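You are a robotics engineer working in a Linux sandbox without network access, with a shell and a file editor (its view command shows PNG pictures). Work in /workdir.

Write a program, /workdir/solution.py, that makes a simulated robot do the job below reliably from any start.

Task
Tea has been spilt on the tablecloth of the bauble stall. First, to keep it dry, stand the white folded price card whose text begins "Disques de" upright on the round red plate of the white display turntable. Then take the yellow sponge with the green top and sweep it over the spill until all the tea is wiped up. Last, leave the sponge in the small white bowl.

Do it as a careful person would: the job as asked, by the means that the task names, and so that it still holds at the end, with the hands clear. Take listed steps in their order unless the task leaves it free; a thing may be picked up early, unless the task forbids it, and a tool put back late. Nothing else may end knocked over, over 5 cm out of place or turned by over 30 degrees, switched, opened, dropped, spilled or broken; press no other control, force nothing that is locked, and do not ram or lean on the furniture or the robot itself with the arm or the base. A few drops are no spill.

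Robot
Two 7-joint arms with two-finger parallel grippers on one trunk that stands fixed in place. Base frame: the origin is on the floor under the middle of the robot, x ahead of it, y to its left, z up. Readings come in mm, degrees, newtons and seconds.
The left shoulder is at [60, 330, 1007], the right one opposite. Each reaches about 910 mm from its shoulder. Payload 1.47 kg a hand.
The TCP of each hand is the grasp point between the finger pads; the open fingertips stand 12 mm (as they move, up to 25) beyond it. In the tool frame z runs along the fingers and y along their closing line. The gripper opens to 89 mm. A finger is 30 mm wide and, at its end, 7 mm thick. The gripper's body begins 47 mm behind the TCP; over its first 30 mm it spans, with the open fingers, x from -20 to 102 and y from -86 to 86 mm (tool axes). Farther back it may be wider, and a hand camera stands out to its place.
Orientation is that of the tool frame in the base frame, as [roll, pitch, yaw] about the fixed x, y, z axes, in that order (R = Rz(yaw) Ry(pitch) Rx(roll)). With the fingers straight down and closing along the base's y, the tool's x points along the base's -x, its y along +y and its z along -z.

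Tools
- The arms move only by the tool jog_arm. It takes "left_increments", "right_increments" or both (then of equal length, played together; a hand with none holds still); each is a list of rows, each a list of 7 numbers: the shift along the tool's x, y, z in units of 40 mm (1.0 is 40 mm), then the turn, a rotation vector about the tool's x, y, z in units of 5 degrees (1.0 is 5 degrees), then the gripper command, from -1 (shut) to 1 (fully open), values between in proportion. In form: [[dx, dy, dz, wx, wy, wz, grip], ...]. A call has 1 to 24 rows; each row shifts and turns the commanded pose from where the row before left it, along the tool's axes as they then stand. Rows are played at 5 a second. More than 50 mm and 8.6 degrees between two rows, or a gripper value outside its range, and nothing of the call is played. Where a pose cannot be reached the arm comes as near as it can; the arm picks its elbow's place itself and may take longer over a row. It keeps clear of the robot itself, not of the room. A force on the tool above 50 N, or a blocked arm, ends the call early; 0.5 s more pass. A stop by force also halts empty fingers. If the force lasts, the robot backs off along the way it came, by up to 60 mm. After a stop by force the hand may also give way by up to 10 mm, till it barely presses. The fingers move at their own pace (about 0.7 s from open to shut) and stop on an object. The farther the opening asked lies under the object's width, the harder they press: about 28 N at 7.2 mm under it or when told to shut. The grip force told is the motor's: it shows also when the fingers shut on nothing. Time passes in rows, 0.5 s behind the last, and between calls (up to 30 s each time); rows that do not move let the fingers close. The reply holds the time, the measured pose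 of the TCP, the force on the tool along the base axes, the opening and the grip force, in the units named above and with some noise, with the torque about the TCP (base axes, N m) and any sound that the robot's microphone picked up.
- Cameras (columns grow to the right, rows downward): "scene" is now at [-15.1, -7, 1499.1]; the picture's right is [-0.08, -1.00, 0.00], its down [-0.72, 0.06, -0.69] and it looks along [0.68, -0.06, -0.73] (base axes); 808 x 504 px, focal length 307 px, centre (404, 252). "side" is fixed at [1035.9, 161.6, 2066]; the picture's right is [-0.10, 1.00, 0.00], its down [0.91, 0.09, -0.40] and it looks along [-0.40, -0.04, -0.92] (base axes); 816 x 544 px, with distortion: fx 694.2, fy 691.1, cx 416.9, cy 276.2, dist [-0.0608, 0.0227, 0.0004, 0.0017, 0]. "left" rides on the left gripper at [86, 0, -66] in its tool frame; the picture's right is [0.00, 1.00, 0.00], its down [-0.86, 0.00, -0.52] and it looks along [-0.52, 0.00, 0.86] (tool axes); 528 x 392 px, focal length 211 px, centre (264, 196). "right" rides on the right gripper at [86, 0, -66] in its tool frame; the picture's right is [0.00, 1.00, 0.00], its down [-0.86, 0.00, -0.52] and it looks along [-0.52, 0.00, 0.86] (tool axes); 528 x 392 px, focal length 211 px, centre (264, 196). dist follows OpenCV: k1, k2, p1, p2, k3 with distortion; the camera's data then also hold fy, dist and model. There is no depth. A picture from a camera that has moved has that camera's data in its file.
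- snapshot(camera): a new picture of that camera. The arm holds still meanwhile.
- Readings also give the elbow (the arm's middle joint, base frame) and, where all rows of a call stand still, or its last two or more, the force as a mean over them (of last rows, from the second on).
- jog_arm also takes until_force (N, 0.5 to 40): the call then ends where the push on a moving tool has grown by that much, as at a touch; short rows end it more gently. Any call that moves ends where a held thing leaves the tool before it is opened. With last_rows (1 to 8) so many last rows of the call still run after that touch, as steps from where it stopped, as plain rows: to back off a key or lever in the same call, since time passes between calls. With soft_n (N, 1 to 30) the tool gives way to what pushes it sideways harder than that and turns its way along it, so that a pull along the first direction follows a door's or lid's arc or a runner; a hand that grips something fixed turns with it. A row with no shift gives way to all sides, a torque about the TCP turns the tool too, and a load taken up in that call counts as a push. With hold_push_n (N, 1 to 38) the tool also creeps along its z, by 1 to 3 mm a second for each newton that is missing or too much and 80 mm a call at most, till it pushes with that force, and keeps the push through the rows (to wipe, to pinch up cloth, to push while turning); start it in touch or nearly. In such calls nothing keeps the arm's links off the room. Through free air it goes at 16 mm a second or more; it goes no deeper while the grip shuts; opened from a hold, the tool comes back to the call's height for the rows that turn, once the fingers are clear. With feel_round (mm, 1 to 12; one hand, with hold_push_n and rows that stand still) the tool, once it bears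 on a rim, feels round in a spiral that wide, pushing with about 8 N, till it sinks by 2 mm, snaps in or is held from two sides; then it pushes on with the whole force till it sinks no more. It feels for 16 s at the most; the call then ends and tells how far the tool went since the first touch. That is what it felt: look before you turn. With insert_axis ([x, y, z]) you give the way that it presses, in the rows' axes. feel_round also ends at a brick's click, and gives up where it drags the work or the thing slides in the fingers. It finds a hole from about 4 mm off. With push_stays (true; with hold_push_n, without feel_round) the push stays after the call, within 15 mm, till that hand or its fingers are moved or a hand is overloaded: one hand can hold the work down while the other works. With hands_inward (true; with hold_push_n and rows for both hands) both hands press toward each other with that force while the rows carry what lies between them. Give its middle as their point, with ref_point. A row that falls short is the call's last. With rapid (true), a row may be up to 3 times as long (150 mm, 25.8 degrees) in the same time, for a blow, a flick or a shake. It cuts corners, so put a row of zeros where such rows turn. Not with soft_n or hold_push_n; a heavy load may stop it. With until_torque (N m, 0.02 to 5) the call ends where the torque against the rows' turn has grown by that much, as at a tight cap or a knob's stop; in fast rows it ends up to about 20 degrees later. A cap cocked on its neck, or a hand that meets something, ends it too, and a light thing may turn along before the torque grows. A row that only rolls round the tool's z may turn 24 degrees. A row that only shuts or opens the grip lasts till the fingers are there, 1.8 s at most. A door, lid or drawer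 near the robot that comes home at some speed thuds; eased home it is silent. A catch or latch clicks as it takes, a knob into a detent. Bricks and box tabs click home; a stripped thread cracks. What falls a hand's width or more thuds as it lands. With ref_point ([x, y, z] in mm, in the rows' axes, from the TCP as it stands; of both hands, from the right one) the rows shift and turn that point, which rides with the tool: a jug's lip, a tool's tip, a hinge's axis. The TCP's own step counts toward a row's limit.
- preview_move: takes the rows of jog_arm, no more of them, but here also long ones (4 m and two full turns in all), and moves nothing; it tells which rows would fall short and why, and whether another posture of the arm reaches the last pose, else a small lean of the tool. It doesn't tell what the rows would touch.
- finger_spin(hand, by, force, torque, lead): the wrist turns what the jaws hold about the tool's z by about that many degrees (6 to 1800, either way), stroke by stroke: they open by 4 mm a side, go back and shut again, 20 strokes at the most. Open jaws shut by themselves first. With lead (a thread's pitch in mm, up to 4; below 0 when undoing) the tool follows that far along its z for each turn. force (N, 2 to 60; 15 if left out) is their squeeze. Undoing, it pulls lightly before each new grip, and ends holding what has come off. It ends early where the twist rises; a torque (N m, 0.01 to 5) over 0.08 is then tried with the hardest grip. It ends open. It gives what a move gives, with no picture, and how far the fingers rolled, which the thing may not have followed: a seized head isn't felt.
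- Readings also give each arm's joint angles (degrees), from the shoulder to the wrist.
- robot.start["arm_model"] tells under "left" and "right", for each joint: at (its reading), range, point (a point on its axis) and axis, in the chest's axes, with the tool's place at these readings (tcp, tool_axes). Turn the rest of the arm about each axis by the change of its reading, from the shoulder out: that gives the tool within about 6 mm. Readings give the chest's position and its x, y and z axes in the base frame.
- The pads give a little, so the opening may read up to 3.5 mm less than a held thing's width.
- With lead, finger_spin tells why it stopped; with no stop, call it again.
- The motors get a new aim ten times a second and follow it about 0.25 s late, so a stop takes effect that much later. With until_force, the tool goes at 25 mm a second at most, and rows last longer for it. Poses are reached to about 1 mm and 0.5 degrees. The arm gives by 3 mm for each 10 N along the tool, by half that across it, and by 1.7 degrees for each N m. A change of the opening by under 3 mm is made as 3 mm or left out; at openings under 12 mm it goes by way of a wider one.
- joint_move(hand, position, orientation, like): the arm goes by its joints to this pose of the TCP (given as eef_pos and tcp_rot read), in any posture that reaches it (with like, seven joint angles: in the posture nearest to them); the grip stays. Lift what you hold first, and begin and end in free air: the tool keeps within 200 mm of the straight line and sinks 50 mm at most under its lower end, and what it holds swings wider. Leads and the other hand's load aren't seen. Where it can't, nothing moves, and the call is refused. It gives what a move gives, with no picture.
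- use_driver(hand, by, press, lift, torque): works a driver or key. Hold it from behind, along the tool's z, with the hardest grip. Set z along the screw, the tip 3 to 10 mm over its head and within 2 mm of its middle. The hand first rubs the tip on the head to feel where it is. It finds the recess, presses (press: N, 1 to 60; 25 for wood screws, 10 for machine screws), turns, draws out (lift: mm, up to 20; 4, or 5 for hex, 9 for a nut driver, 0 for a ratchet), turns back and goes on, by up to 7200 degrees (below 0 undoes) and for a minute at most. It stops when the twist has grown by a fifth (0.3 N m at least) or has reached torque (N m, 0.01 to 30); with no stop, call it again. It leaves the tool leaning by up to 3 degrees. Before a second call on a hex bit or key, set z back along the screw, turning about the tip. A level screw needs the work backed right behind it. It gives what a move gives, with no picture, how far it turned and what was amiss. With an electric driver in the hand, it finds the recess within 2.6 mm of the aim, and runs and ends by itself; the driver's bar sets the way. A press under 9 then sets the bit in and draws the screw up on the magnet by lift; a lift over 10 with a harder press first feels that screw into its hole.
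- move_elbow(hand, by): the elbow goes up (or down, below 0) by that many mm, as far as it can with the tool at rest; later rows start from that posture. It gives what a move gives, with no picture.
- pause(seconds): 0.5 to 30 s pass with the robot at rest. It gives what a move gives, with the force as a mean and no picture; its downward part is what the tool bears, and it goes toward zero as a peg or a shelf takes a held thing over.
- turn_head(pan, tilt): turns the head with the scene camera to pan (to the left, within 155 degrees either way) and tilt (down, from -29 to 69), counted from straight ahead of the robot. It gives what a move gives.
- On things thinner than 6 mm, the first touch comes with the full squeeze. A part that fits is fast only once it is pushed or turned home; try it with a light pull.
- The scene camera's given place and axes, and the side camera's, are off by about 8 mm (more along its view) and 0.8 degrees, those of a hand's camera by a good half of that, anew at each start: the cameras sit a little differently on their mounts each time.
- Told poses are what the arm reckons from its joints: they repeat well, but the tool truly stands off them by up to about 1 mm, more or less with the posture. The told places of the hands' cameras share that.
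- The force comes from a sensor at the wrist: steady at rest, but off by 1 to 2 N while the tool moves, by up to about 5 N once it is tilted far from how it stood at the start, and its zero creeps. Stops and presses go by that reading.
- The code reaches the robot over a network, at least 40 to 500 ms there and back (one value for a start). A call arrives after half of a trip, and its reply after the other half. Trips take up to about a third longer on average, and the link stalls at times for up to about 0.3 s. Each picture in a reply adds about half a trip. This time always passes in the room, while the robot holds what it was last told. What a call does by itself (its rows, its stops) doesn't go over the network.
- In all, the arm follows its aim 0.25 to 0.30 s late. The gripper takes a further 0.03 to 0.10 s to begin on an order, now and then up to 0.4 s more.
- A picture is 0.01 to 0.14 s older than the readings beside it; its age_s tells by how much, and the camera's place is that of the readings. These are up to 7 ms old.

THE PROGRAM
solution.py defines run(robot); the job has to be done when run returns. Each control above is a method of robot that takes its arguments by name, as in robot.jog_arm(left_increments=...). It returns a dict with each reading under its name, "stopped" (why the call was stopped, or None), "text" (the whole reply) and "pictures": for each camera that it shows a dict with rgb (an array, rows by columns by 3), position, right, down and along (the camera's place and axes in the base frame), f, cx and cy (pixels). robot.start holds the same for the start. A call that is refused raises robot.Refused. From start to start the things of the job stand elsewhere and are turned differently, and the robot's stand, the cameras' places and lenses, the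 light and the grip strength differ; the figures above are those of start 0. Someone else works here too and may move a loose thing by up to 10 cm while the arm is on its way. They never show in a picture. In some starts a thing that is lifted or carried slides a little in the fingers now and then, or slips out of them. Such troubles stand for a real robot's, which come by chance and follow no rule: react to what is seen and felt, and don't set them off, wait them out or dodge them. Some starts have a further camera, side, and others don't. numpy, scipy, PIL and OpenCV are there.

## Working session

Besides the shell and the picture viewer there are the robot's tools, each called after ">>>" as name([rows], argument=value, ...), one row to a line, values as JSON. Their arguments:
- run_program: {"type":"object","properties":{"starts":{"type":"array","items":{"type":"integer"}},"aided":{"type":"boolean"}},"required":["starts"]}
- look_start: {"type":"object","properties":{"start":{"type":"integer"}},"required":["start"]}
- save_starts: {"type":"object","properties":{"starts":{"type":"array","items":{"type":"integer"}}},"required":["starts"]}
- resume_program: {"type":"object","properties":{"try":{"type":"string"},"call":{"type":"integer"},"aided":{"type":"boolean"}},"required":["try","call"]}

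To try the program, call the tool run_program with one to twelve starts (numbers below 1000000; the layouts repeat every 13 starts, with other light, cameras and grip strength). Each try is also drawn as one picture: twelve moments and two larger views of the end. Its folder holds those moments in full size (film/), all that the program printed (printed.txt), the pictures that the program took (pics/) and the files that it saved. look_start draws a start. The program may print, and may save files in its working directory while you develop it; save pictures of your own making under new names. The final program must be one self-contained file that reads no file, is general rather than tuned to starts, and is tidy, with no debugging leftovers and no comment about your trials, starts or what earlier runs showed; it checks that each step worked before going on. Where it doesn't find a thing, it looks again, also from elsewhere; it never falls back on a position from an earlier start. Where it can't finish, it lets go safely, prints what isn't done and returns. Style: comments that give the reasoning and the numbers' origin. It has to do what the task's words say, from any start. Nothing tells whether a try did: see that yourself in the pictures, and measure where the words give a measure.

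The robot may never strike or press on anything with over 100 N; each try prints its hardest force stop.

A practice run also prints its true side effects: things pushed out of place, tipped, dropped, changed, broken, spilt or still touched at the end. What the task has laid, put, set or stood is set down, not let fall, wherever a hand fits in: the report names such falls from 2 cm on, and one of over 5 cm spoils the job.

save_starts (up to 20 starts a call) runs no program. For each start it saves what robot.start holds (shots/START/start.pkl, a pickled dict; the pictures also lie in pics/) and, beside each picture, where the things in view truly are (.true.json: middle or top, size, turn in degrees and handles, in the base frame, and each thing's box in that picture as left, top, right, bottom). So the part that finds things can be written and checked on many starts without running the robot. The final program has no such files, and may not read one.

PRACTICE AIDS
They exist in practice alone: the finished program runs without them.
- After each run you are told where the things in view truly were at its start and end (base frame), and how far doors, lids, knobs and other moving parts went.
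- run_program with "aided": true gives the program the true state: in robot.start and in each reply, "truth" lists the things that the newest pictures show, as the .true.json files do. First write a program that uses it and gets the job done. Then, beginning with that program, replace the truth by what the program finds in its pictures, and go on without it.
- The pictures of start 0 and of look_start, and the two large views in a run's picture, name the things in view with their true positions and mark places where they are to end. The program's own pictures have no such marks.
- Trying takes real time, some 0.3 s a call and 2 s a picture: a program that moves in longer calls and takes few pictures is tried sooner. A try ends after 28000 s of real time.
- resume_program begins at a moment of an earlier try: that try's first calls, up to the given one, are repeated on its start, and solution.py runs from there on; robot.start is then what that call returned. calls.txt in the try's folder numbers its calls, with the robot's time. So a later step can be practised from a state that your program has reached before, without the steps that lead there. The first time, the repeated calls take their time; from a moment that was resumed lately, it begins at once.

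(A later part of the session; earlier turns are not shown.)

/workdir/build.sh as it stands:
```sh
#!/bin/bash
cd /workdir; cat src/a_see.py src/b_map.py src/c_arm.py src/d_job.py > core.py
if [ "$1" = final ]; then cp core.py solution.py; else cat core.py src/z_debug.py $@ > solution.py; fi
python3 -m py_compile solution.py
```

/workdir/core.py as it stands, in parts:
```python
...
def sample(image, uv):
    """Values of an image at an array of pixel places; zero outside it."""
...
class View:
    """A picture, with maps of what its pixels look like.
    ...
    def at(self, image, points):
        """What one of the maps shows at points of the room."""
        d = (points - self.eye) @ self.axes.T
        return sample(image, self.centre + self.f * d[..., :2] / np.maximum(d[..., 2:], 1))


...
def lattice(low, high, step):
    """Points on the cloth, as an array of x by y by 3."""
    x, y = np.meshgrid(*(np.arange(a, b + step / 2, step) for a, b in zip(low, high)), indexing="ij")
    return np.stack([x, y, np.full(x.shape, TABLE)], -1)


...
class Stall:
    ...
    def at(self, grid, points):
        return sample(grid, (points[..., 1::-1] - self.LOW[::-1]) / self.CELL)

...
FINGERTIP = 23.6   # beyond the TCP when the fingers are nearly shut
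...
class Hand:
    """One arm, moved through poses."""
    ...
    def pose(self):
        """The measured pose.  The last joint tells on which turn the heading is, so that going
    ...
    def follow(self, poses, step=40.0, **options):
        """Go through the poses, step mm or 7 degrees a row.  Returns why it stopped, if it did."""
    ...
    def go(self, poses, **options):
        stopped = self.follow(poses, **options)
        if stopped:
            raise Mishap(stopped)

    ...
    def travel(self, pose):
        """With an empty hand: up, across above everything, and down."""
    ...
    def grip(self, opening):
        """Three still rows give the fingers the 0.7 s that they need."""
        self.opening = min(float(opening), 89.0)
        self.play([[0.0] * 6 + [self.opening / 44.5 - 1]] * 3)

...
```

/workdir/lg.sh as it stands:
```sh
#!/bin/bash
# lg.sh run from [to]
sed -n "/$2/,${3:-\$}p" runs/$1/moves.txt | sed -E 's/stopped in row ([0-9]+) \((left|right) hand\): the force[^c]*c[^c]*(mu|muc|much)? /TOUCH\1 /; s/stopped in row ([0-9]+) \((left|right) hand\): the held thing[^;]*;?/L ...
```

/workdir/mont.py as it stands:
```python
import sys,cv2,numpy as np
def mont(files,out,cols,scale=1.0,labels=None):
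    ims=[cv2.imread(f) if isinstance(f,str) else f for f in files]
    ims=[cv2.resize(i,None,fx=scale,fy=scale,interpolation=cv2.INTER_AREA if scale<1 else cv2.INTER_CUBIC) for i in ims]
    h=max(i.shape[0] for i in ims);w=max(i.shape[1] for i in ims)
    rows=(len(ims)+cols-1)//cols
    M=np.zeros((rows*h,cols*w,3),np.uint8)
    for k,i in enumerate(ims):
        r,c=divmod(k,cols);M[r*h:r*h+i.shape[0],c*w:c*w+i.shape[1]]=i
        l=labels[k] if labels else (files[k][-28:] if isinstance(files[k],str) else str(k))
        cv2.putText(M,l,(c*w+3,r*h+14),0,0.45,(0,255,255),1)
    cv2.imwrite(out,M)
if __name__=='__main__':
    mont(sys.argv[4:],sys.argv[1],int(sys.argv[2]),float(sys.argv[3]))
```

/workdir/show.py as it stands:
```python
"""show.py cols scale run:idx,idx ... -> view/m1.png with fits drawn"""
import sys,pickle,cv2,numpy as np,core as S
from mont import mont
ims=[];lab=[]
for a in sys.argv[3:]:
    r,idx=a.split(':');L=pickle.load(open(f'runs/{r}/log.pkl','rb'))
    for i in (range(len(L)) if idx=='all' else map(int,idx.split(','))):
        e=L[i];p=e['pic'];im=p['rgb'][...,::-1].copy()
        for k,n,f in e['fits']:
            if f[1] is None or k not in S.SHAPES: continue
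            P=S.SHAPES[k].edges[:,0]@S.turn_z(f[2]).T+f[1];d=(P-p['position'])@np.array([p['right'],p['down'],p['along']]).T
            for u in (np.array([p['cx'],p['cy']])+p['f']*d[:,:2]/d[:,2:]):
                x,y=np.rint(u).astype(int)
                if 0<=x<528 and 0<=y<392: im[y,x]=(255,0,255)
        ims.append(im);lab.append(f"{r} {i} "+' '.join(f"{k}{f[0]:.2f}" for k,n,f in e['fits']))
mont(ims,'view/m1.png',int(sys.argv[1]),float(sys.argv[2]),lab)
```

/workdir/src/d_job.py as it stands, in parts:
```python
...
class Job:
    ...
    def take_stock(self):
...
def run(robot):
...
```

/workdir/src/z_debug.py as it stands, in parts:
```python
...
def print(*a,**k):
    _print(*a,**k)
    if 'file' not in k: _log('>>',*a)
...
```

```bash
cd /workdir && export OMP_NUM_THREADS=1 OPENBLAS_NUM_THREADS=1; ./lg.sh 012_start2 'plan sponge' | sed -E 's/c\[[^]]*\]y[-0-9.]*t[0-9]* //; s/ b\[.*//' | cut -c1-140 | head -100
```

```text
   plan sponge right [493. 107. 784.   6.   0.] None
37 t83.1 l 5  [408,529,1030] [179,-0,20] [0,-0,-0] 62.4 0.1 q [-20,-15,-8,122,-2,72,-7]  
38 move_elbow {'hand': 'left', 'by': 150}
39 t89.0 r 19  [492,108,840] [-179,-0,6] [0,0,0] 88.8 0.0 q [18,40,34,88,-25,59,54]  
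40 snap right pic 10 s[468,103,766]
   fit sponge 1 0.96 [468.5 102.5 750. ] 7.0 err [ 0.5 -0] 0.1s
41 t91.5 r 1  [493,103,827] [179,0,7] [0,0,0] 88.8 0.1 q [18,41,34,88,-26,58,53]  
42 t94.2 r 8 {4} [492,105,783] [-179,-0,7] [0,0,0] 88.8 0.1 q [18,45,33,89,-29,53,55]  
43 t96.0 r 3  [493,106,785] [-179,-0,7] [0,0,3] 49.2 5.6 q [18,45,33,89,-29,53,55]  s[468,103,766]
44 t97.2 r 1  [493,105,796] [179,-0,7] [0,0,-0] 48.8 4.6 q [18,44,34,89,-29,54,55]  s[468,102,774]
45 t100.5 r 12  [565,-137,808] [-179,-0,39] [0,0,0] 48.4 4.6 q [-16,32,41,109,-28,48,0]  s[545,-153,786]
46 t101.6 r 1  [566,-136,798] [179,0,40] [0,0,-0] 48.4 4.7 q [-15,33,40,109,-29,47,0]  s[547,-153,776]
47 t104.2 r 12 {3} [566,-136,786] [-179,0,40] [0,-0,1] 48.8 5.4 q [-16,35,41,109,-31,46,1] TOUCH9 s[547,-153,766]
48 t108.7 r 18  [565,-137,785] [179,0,40] [-0,0,2] 48.8 5.9 q [-15,35,39,110,-30,46,1]  s[545,-153,766]
49 t113.3 r 19  [570,-112,784] [-179,-0,40] [-10,8,4] 47.2 1.7 q [-11,37,38,106,-29,47,1]  s[549,-127,766]
>> Looking again: the right arm fell short
50 pause {'seconds': 0.5}
51 t115.9 r 5 {2} [568,-111,785] [-179,0,40] [-3,1,2] 48.4 3.7 q [-11,36,38,106,-29,47,1] TOUCH2 s[548,-127,766]
52 t118.0 r 3  [563,-109,782] [-178,0,40] [-5,2,-2] 72.8 0.1 q [-11,37,38,107,-29,47,1]  
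53 t120.3 r 7  [568,-113,917] [179,-0,40] [0,0,0] 73.6 0.0 q [-14,23,44,101,-19,61,-4]  
54 pause {'seconds': 0.5}
55 t123.9 r 6  [480,-208,920] [179,-30,16] [0,0,0] 73.6 0.1 q [-18,-20,40,154,40,14,-30]  
56 snap right pic 11 s[542,-120,766]
57 t126.1 r 4  [488,-88,918] [-179,-30,29] [0,0,0] 73.6 0.1 q [-21,-9,54,144,27,11,-20]  
58 snap right pic 12 s[542,-120,766]
   fit sponge 2 1.04 [ 543.5 -121.   750. ] 40.8 err [ 1.5 -1. ] 0.2s
   plan sponge right [ 560. -106.  786.   41.   10.] None
59 t129.8 r 6  [560,-105,840] [179,-10,40] [0,0,0] 88.8 0.1 q [-20,25,46,117,-25,36,0]  
60 snap right pic 13 s[542,-120,766]
   fit sponge 1 1.01 [ 542. -120.  750.] 40.8 err [0. 0.] 0.1s
61 t131.7 r 1  [558,-106,830] [-179,-10,40] [0,-0,0] 88.8 0.1 q [-20,26,45,118,-26,35,0]  
62 t134.7 r 8 {4} [559,-105,786] [179,-10,41] [0,0,0] 88.8 0.2 q [-15,31,39,118,-32,30,4] TOUCH8 s[542,-120,766]
>> Looking again: TOUCH8 as was asked; the comma
63 pause {'seconds': 0.5}
64 t137.6 r 3  [559,-105,786] [179,-10,41] [0,0,0] 88.8 0.6 q [-15,31,39,118,-32,30,4]  
65 t139.8 r 7  [559,-105,914] [-179,-10,40] [0,0,0] 88.8 0.0 q [-24,17,51,114,-14,45,-7]  
66 pause {'seconds': 0.5}
67 t143.8 r 5  [469,-203,918] [179,-31,16] [0,0,0] 88.8 0.1 q [-20,-23,43,155,47,15,-33]  
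68 snap right pic 14 s[542,-120,766]
69 t146.6 r 3  [477,-84,919] [179,-30,30] [0,0,0] 88.8 0.1 q [-24,-13,58,145,37,12,-27]  
70 snap right pic 15 s[542,-120,766]
   fit sponge 2 1.05 [ 541.5 -119.5  750. ] 41.5 err [-0.5  0] 0.2s
   plan sponge right [ 558. -105.  786.   42.   10.] None
71 t150.3 r 6  [558,-103,841] [-179,-10,41] [0,0,0] 88.8 0.1 q [-24,27,50,117,-29,37,1]  
72 snap right pic 16 s[542,-120,766]
   fit sponge 1 1.01 [ 543. -121.  750.] 41.5 err [ 1. -1.] 0.1s
73 t152.8 r 1  [560,-106,831] [-179,-10,41] [0,0,0] 88.8 0.0 q [-23,28,48,117,-30,36,2]  
74 t155.9 r 8 {4} [559,-106,786] [-179,-10,41] [0,0,0] 88.8 0.1 q [-18,33,42,118,-35,31,5] TOUCH8 s[542,-120,766]
>> Looking again: TOUCH8 as was asked; the comma
75 pause {'seconds': 0.5}
76 t159.5 r 3  [558,-105,786] [-179,-10,41] [0,0,0] 88.8 0.1 q [-18,33,42,118,-35,31,5]  
77 t161.8 r 7  [558,-106,914] [-179,-10,41] [0,0,-0] 88.8 0.0 q [-29,19,56,114,-18,46,-5]  
78 pause {'seconds': 0.5}
79 t165.8 r 5  [470,-202,919] [179,-31,17] [0,-0,0] 88.8 0.2 q [-24,-25,48,154,51,17,-37]  
80 snap right pic 17 s[542,-120,766]
81 t168.7 r 3  [477,-85,918] [179,-30,30] [0,0,0] 88.8 0.0 q [-29,-14,64,144,42,14,-31]  
82 snap right pic 18 s[542,-120,766]
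   fit sponge 2 1.05 [ 544. -122.  750.] 40.8 err [ 2. -2.] 0.2s
   plan sponge right [ 561. -107.  786.   41.   10.] None
83 t173.4 r 6  [561,-106,841] [-179,-10,40] [0,0,-0] 88.8 0.0 q [-25,28,51,117,-30,38,2]  
84 snap right pic 19 s[542,-120,766]
   fit sponge 1 0.99 [ 542.  -119.5  750. ] 42.2 err [0.  0] 0.1s
85 t175.0 r 1  [557,-104,830] [179,-9,42] [0,0,0] 88.8 0.0 q [-24,29,50,117,-32,37,2]  
86 t178.5 r 8 {4} [559,-105,785] [179,-9,42] [-1,-0,1] 89.2 0.6 q [-19,34,44,117,-37,32,6]  
87 t180.4 r 3  [566,-111,795] [178,-10,41] [0,-10,17] 50.8 9.7 q [-19,32,43,118,-38,31,7]  s[548,-128,766]
88 t181.8 r 2  [559,-104,807] [-178,-9,42] [0,0,0] 47.2 3.0 q [-23,32,48,117,-33,35,2]  s[540,-119,774]
>> Looking again: the right arm fell short
89 pause {'seconds': 0.5}
90 t185.2 r 17 {2} [560,-105,799] [-180,-10,42] [0,0,1] 47.6 3.1 q [-21,32,45,117,-35,33,4] TOUCH7 s[542,-121,767]
91 t187.1 r 3  [560,-105,799] [-180,-10,42] [0,-0,0] 72.4 0.1 q [-21,32,45,117,-35,33,4]  
92 t189.2 r 6  [560,-105,914] [180,-9,42] [0,0,0] 72.4 0.1 q [-30,20,58,113,-20,46,-5]  
93 pause {'seconds': 0.5}
94 t193.2 r 5  [469,-200,919] [-179,-31,17] [0,0,0] 72.4 0.2 q [-26,-26,50,153,55,18,-40]  
95 snap right pic 20 s[541,-120,766]
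96 t196.1 r 3  [478,-84,919] [-179,-31,30] [0,0,0] 72.4 0.1 q [-30,-15,65,144,43,14,-32]  
97 snap right pic 21 s[541,-120,766]
   fit sponge 2 1.03 [ 543.  -121.5  750. ] 37.0 err [ 2.  -1] 0.2s
   plan sponge right [ 561. -108.  786.   37.   10.] None
98 t200.6 r 6  [561,-107,841] [-179,-10,37] [0,0,-0] 88.4 0.1 q [-106,-29,125,116,40,42,-41]  
99 snap right pic 22 s[541,-120,766]
   fit sponge 1 0.99 [ 543. -119.  750.] 37.0 err [2. 1.] 0.1s
100 t202.3 r 1  [560,-105,830] [179,-9,37] [0,0,0] 88.4 0.0 q [-106,-31,126,116,41,40,-42]  
101 t205.0 r 8 {4} [561,-105,786] [-179,-10,37] [0,0,0] 88.4 0.1 q [-112,-35,133,116,47,36,-46]  
102 t207.0 r 3  [569,-118,794] [178,-11,35] [5,-15,11] 52.4 12.8 q [-111,-35,132,116,47,35,-45]  s[547,-131,766]
103 t208.5 r 2  [561,-105,808] [-178,-10,36] [0,0,-0] 47.2 3.5 q [-110,-33,131,116,45,39,-45]  s[539,-119,776]
>> Looking again: the right arm fell short
104 pause {'seconds': 0.5}
105 t212.2 r 17 {2} [561,-105,798] [-179,-10,37] [0,0,1] 47.6 3.6 q [-110,-34,131,116,46,37,-45] TOUCH8 s[540,-120,767]
106 t214.1 r 3  [562,-105,797] [-179,-10,37] [0,-0,0] 72.4 0.1 q [-110,-34,132,116,46,37,-45]  
107 t217.0 r 6  [561,-104,915] [-180,-10,37] [0,-0,-0] 72.4 0.1 q [-99,-23,117,113,30,49,-34]  
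108 pause {'seconds': 0.5}
109 t220.3 r 5  [471,-203,918] [-179,-30,17] [0,0,-0] 72.4 0.0 q [-27,-25,51,153,54,19,-40]  
110 snap right pic 23 s[540,-119,766]
111 t222.6 r 4  [480,-81,918] [-180,-31,30] [0,0,-0] 72.4 0.0 q [-33,-15,68,143,45,14,-33]  
112 snap right pic 24 s[540,-119,766]
   fit sponge 2 1.01 [ 542. -121.  750.] 33.0 err [ 2. -2.] 0.2s
   plan sponge right [ 561. -109.  786.   33.   10.] None
113 t226.9 r 5  [561,-110,841] [179,-10,33] [0,-0,0] 88.4 0.1 q [-104,-30,123,116,41,41,-38]  
114 snap right pic 25 s[540,-119,766]
   fit sponge 1 1.01 [ 542.  -119.5  750. ] 30.8 err [ 2.  -0] 0.1s
```

```bash
cd /workdir && export OMP_NUM_THREADS=1 OPENBLAS_NUM_THREADS=1; grep -h "fit plate 1" runs/012*/moves.txt; python3 - <<'E'
import pickle,subprocess
a=[]
for s in (4,0,2):
    L=pickle.load(open(f'runs/012_start{s}/log.pkl','rb'))
    i=[k for k,e in enumerate(L) if any(f[0]=='plate' and f[1]==1 for f in e['fits'])][0]
    a.append(f"012_start{s}:{i},{len(L)-4},{len(L)-2},{len(L)-1}")
subprocess.run(['python3','show.py','4','0.65']+a)
E
```

```text
   fit plate 1 0.69 [622.5 462.5 750. ] 0.0 err [1.5 4.5] 0.0s
   fit plate 1 0.63 [514.5 440.  750. ] 0.0 err [0.5 6. ] 0.0s
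   fit plate 1 0.58 [618.  542.5 750. ] 0.0 err [6.  2.5] 0.0s
```

View /workdir/view/m1.png

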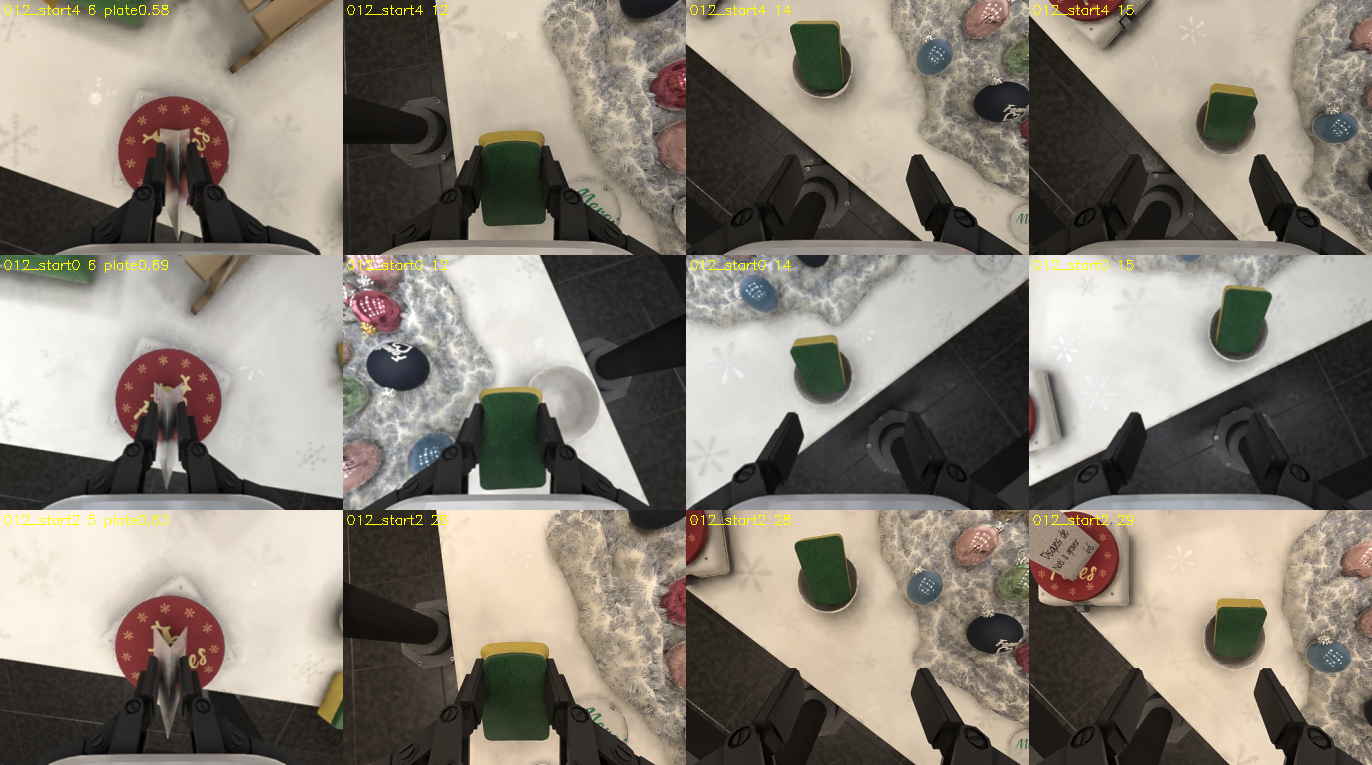

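```bash
cd /workdir && export OMP_NUM_THREADS=1 OPENBLAS_NUM_THREADS=1; cat > t8.py <<'E'
"""top-down rectified mosaics with the map: t8.py run [pic idx]"""
import sys,pickle,cv2,numpy as np,core as S
from mont import mont
class R: start={}
def rect(p,z=750,lo=(380,-420),hi=(860,420),st=1.0):
    P=S.lattice(lo,hi,st); P[...,2]=z
    d=(P-p['position'])@np.array([p['right'],p['down'],p['along']]).T
    uv=np.array([p['cx'],p['cy']])+p['f']*d[...,:2]/np.maximum(d[...,2:],1)
    return S.sample(p['rgb'][...,::-1].astype(np.float32),uv).astype(np.uint8)[::-1,::-1].copy()
def px(P,hi=(860,420),st=1.0): return (int((hi[1]-P[1])/st),int((hi[0]-P[0])/st))
if __name__=='__main__':
    L=pickle.load(open(f'runs/{sys.argv[1]}/log.pkl','rb'))
    V=[S.View(e['pic']) for e in L[:4]]; j=S.Job(R); j.survey=lambda a:V; j.take_stock(); st=j.stall
    ims=[]
    for i in map(int,sys.argv[2].split(',')):
        im=rect(L[i]['pic']); P=S.lattice((380,-420),(860,420),1.0)
        W=(st.at(st.wares,P)>0.5)[::-1,::-1].astype(np.uint8)
        cv2.drawContours(im,cv2.findContours(W,cv2.RETR_LIST,cv2.CHAIN_APPROX_NONE)[0],-1,(0,0,255),1)
        for a in sys.argv[3:]: cv2.circle(im,px(eval(a)),4,(255,0,255),-1)
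        ims.append(im)
    mont(ims,'view/m1.png',1,1,sys.argv[2].split(','))
E
python3 t8.py 012_start2 2,11 "(570+31*0.64,-112-31*0.77)" "(559+48*0.65,-105-48*0.755)"
```

```text
(no output)
```

View /workdir/view/m1.png

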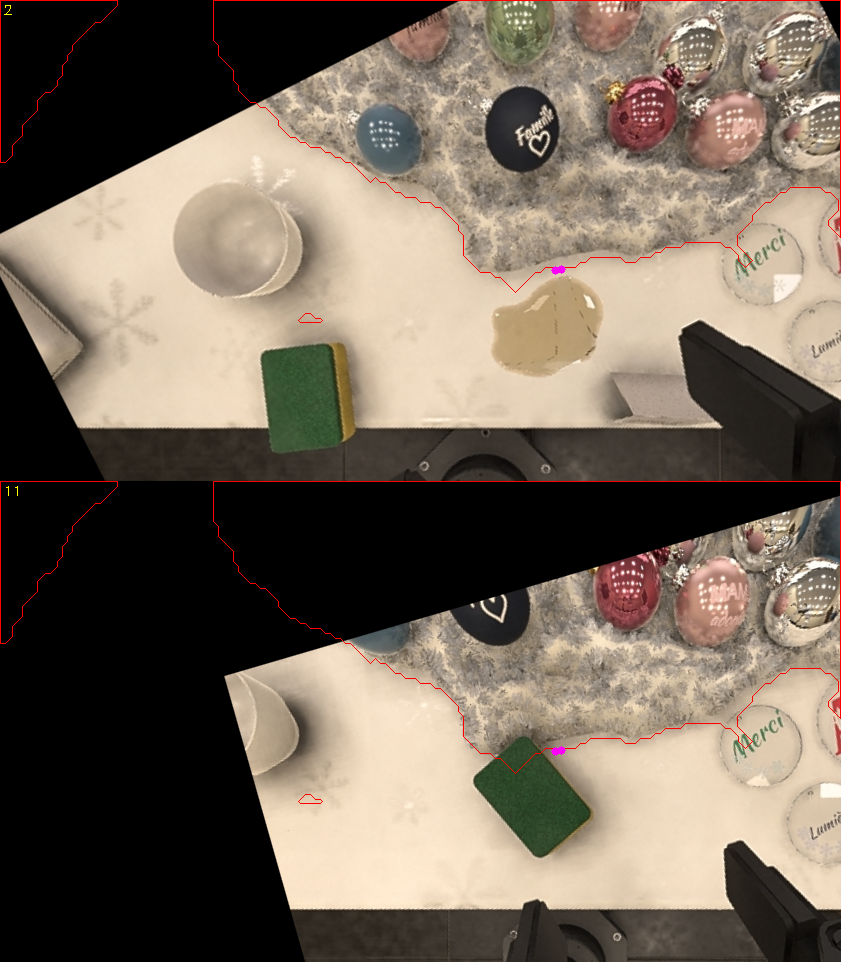

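```bash
cd /workdir && cat > x1.py <<'E'

def _exp(robot):
    h=Hand(robot,'right'); h.opening=0; h.grip(0)
    out=[]
    for y,xs in ((-140,(578,586,594,602,610,625,645)),(-70,(575,583,591,599,607,625)),(-10,(630,640,650,660)),(-200,(600,610,620,630,645))):
        row=[]
        h.travel(np.array([xs[0],y,815,70,0.]))
        for x in xs:
            h.go([np.array([x,y,812,70,0.])])
            s=h.follow([np.array([x,y,770,70,0.])],step=4,until_force=2)
            row.append((x,round(h.pose()[2]-FINGERTIP-750,1)))
            h.go([np.array([x,y,812,70,0.])])
        print(y,row)
_run=_exp
E
./build.sh x1.py
```

```text
(no output)
```

>>> resume_program(try="012_start2", call=38)

```text
start 2: the program ran to its end; ended at 202 s after 74 calls; force stops 0; side effects: sponge was laid on the spill, not wiped over it; picture: runs/013_start2/film.png
truly, at the start (base frame, mm): christmas disc price card middle [461.0, -222.0, 787.0], turned -93.0 degrees; turntable top [514.0, 434.0, 796.0], turned -45.0 degrees; sponge middle [468.0, 103.0, 766.0]; weighing bowl middle [608.0, 152.0, 774.0], turned -112.0 degrees; bauble middle [691.0, -96.0, 814.0], turned -27.0 degrees; turntable switch middle [452.0, 381.0, 767.0], slid to 0.0 (shut 0.0, open 14.0); turntable plate middle [514.0, 434.0, 792.0], turned to 0.0 degrees (shut 0.0, open 360.0); bauble cap middle [707.0, -65.0, 823.0], turned -27.0 degrees; display turntable middle [514.0, 434.0, 768.0], turned -45.0 degrees; bauble middle [720.0, -203.0, 787.0], turned -32.0 degrees; bauble cap middle [723.0, -243.0, 797.0], turned -33.0 degrees; bauble cap middle [738.0, -173.0, 794.0], turned -32.0 degrees; bauble middle [703.0, -273.0, 790.0], turned -33.0 degrees; acrylic disc middle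 [594.0, -337.0, 751.0], turned -52.0 degrees; bauble middle [699.0, 20.0, 786.0], turned -25.0 degrees; bauble middle [768.0, -246.0, 787.0], turned -87.0 degrees
truly, at the end (base frame, mm): christmas disc price card middle [519.0, 433.0, 833.0], turned 8.0 degrees; turntable top [514.0, 434.0, 796.0], turned -44.0 degrees; sponge middle [468.0, 103.0, 766.0]; weighing bowl middle [608.0, 152.0, 774.0], turned -112.0 degrees; bauble middle [720.0, -203.0, 787.0], turned -32.0 degrees; bauble cap middle [723.0, -243.0, 797.0], turned -33.0 degrees; bauble cap middle [738.0, -173.0, 794.0], turned -32.0 degrees; bauble middle [703.0, -273.0, 790.0], turned -33.0 degrees; bauble middle [691.0, -96.0, 814.0], turned -27.0 degrees; bauble middle [768.0, -246.0, 787.0], turned -87.0 degrees; bauble cap middle [707.0, -65.0, 823.0], turned -27.0 degrees; bauble cap middle [726.0, -323.0, 795.0], turned -36.0 degrees; acrylic disc middle [594.0, -337.0, 751.0], turned -52.0 degrees; bauble cap middle [798.0, -266.0, 797.0], turned -87.0 degrees; bauble middle [704.0, -353.0, 789.0], turned -36.0 degrees; bauble middle [814.0, -177.0, 788.0], turned -52.0 degrees
truly, parts that move: turntable switch slides from 0 (shut) to 14 (open) mm: 0 at the start, 0 to 0 on the way, 0 at the end; turntable plate turns from 0 (shut) to 360 (open) degrees: 0 at the start, 0 to 0.4 on the way, 0.3 at the end
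-140 [(578, np.float64(1.0)), (586, np.float64(10.7)), (594, np.float64(27.6)), (602, np.float64(27.5)), (610, np.float64(40.4)), (625, np.float64(41.3)), (645, np.float64(29.5))]
-70 [(575, np.float64(0.9)), (583, np.float64(0.9)), (591, np.float64(21.7)), (599, np.float64(29.2)), (607, np.float64(29.2)), (625, np.float64(35.9))]
-10 [(630, np.float64(0.8)), (640, np.float64(1.2)), (650, np.float64(5.6)), (660, np.float64(13.7))]
-200 [(600, np.float64(18.5)), (610, np.float64(27.1)), (620, np.float64(27.8)), (630, np.float64(27.8)), (645, np.float64(35.4))]
```

```bash
cd /workdir && export OMP_NUM_THREADS=1 OPENBLAS_NUM_THREADS=1; python3 - <<'E'
import pickle
s=pickle.load(open('shots/0/start.pkl','rb'))
m=s['arm_model']['right']
print([j['range'] for j in (m['joints'] if isinstance(m,dict) and 'joints' in m else m) if isinstance(j,dict)] or m.keys())
E
cat data.py; grep -c . src/d_job.py; grep -n "def " src/d_job.py
```

```text
dict_keys(['at', 'range', 'point', 'axis', 'slides', 'tcp', 'tool_axes'])
import pickle,glob,numpy as np,cv2
def logs():
    out={}
    for f in sorted(glob.glob('runs/00[45]_start*/log.pkl')):
        out[int(f.split('start')[1].split('/')[0])]=pickle.load(open(f,'rb'))
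    return dict(sorted(out.items()))
def T(e): return {t['name']:t for t in e['truth']} if isinstance(e['truth'],list) else e['truth']
358
18:def holding(name, foot, heading, level, tilt=0.0):
33:def foot_of(name, pose, level):
38:def raised(pose, by):
43:    def __init__(self, robot):
51:    def use(self, side):
58:    def survey(self, attempt):
65:    def places_for(self, name, near=None, within=np.inf):
78:    def spot(self, name, views, near=None, within=np.inf):
86:    def take_stock(self):
104:    def find(self, name, near):
117:    def effort(self, name, side, pose):
122:    def easiest(self, name, side, poses):
127:    def plan(self, name, cost_of_rest, holder):
170:    def grasp(self, name, side, pose):
196:    def take(self, name, cost_of_rest):
209:    def carry(self, hand, name, goal):
214:        def poses_along(feet):
230:    def peek(self, hand, point, ahead):
243:    def touch_down(self, hand, pose, force):
251:    def set_down(self, hand, name, pose):
257:    def let_go(self):
268:    def persist(self, name, step):
283:    def over_plate(self, side, lean):
287:    def card_is_on_plate(self):
292:    def stand_card(self):
303:    def strokes(self, side, lean):
343:    def in_bowl(self, side, level):
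356:    def wipe(self):
373:    def leave_sponge(self):
393:def run(robot):
```

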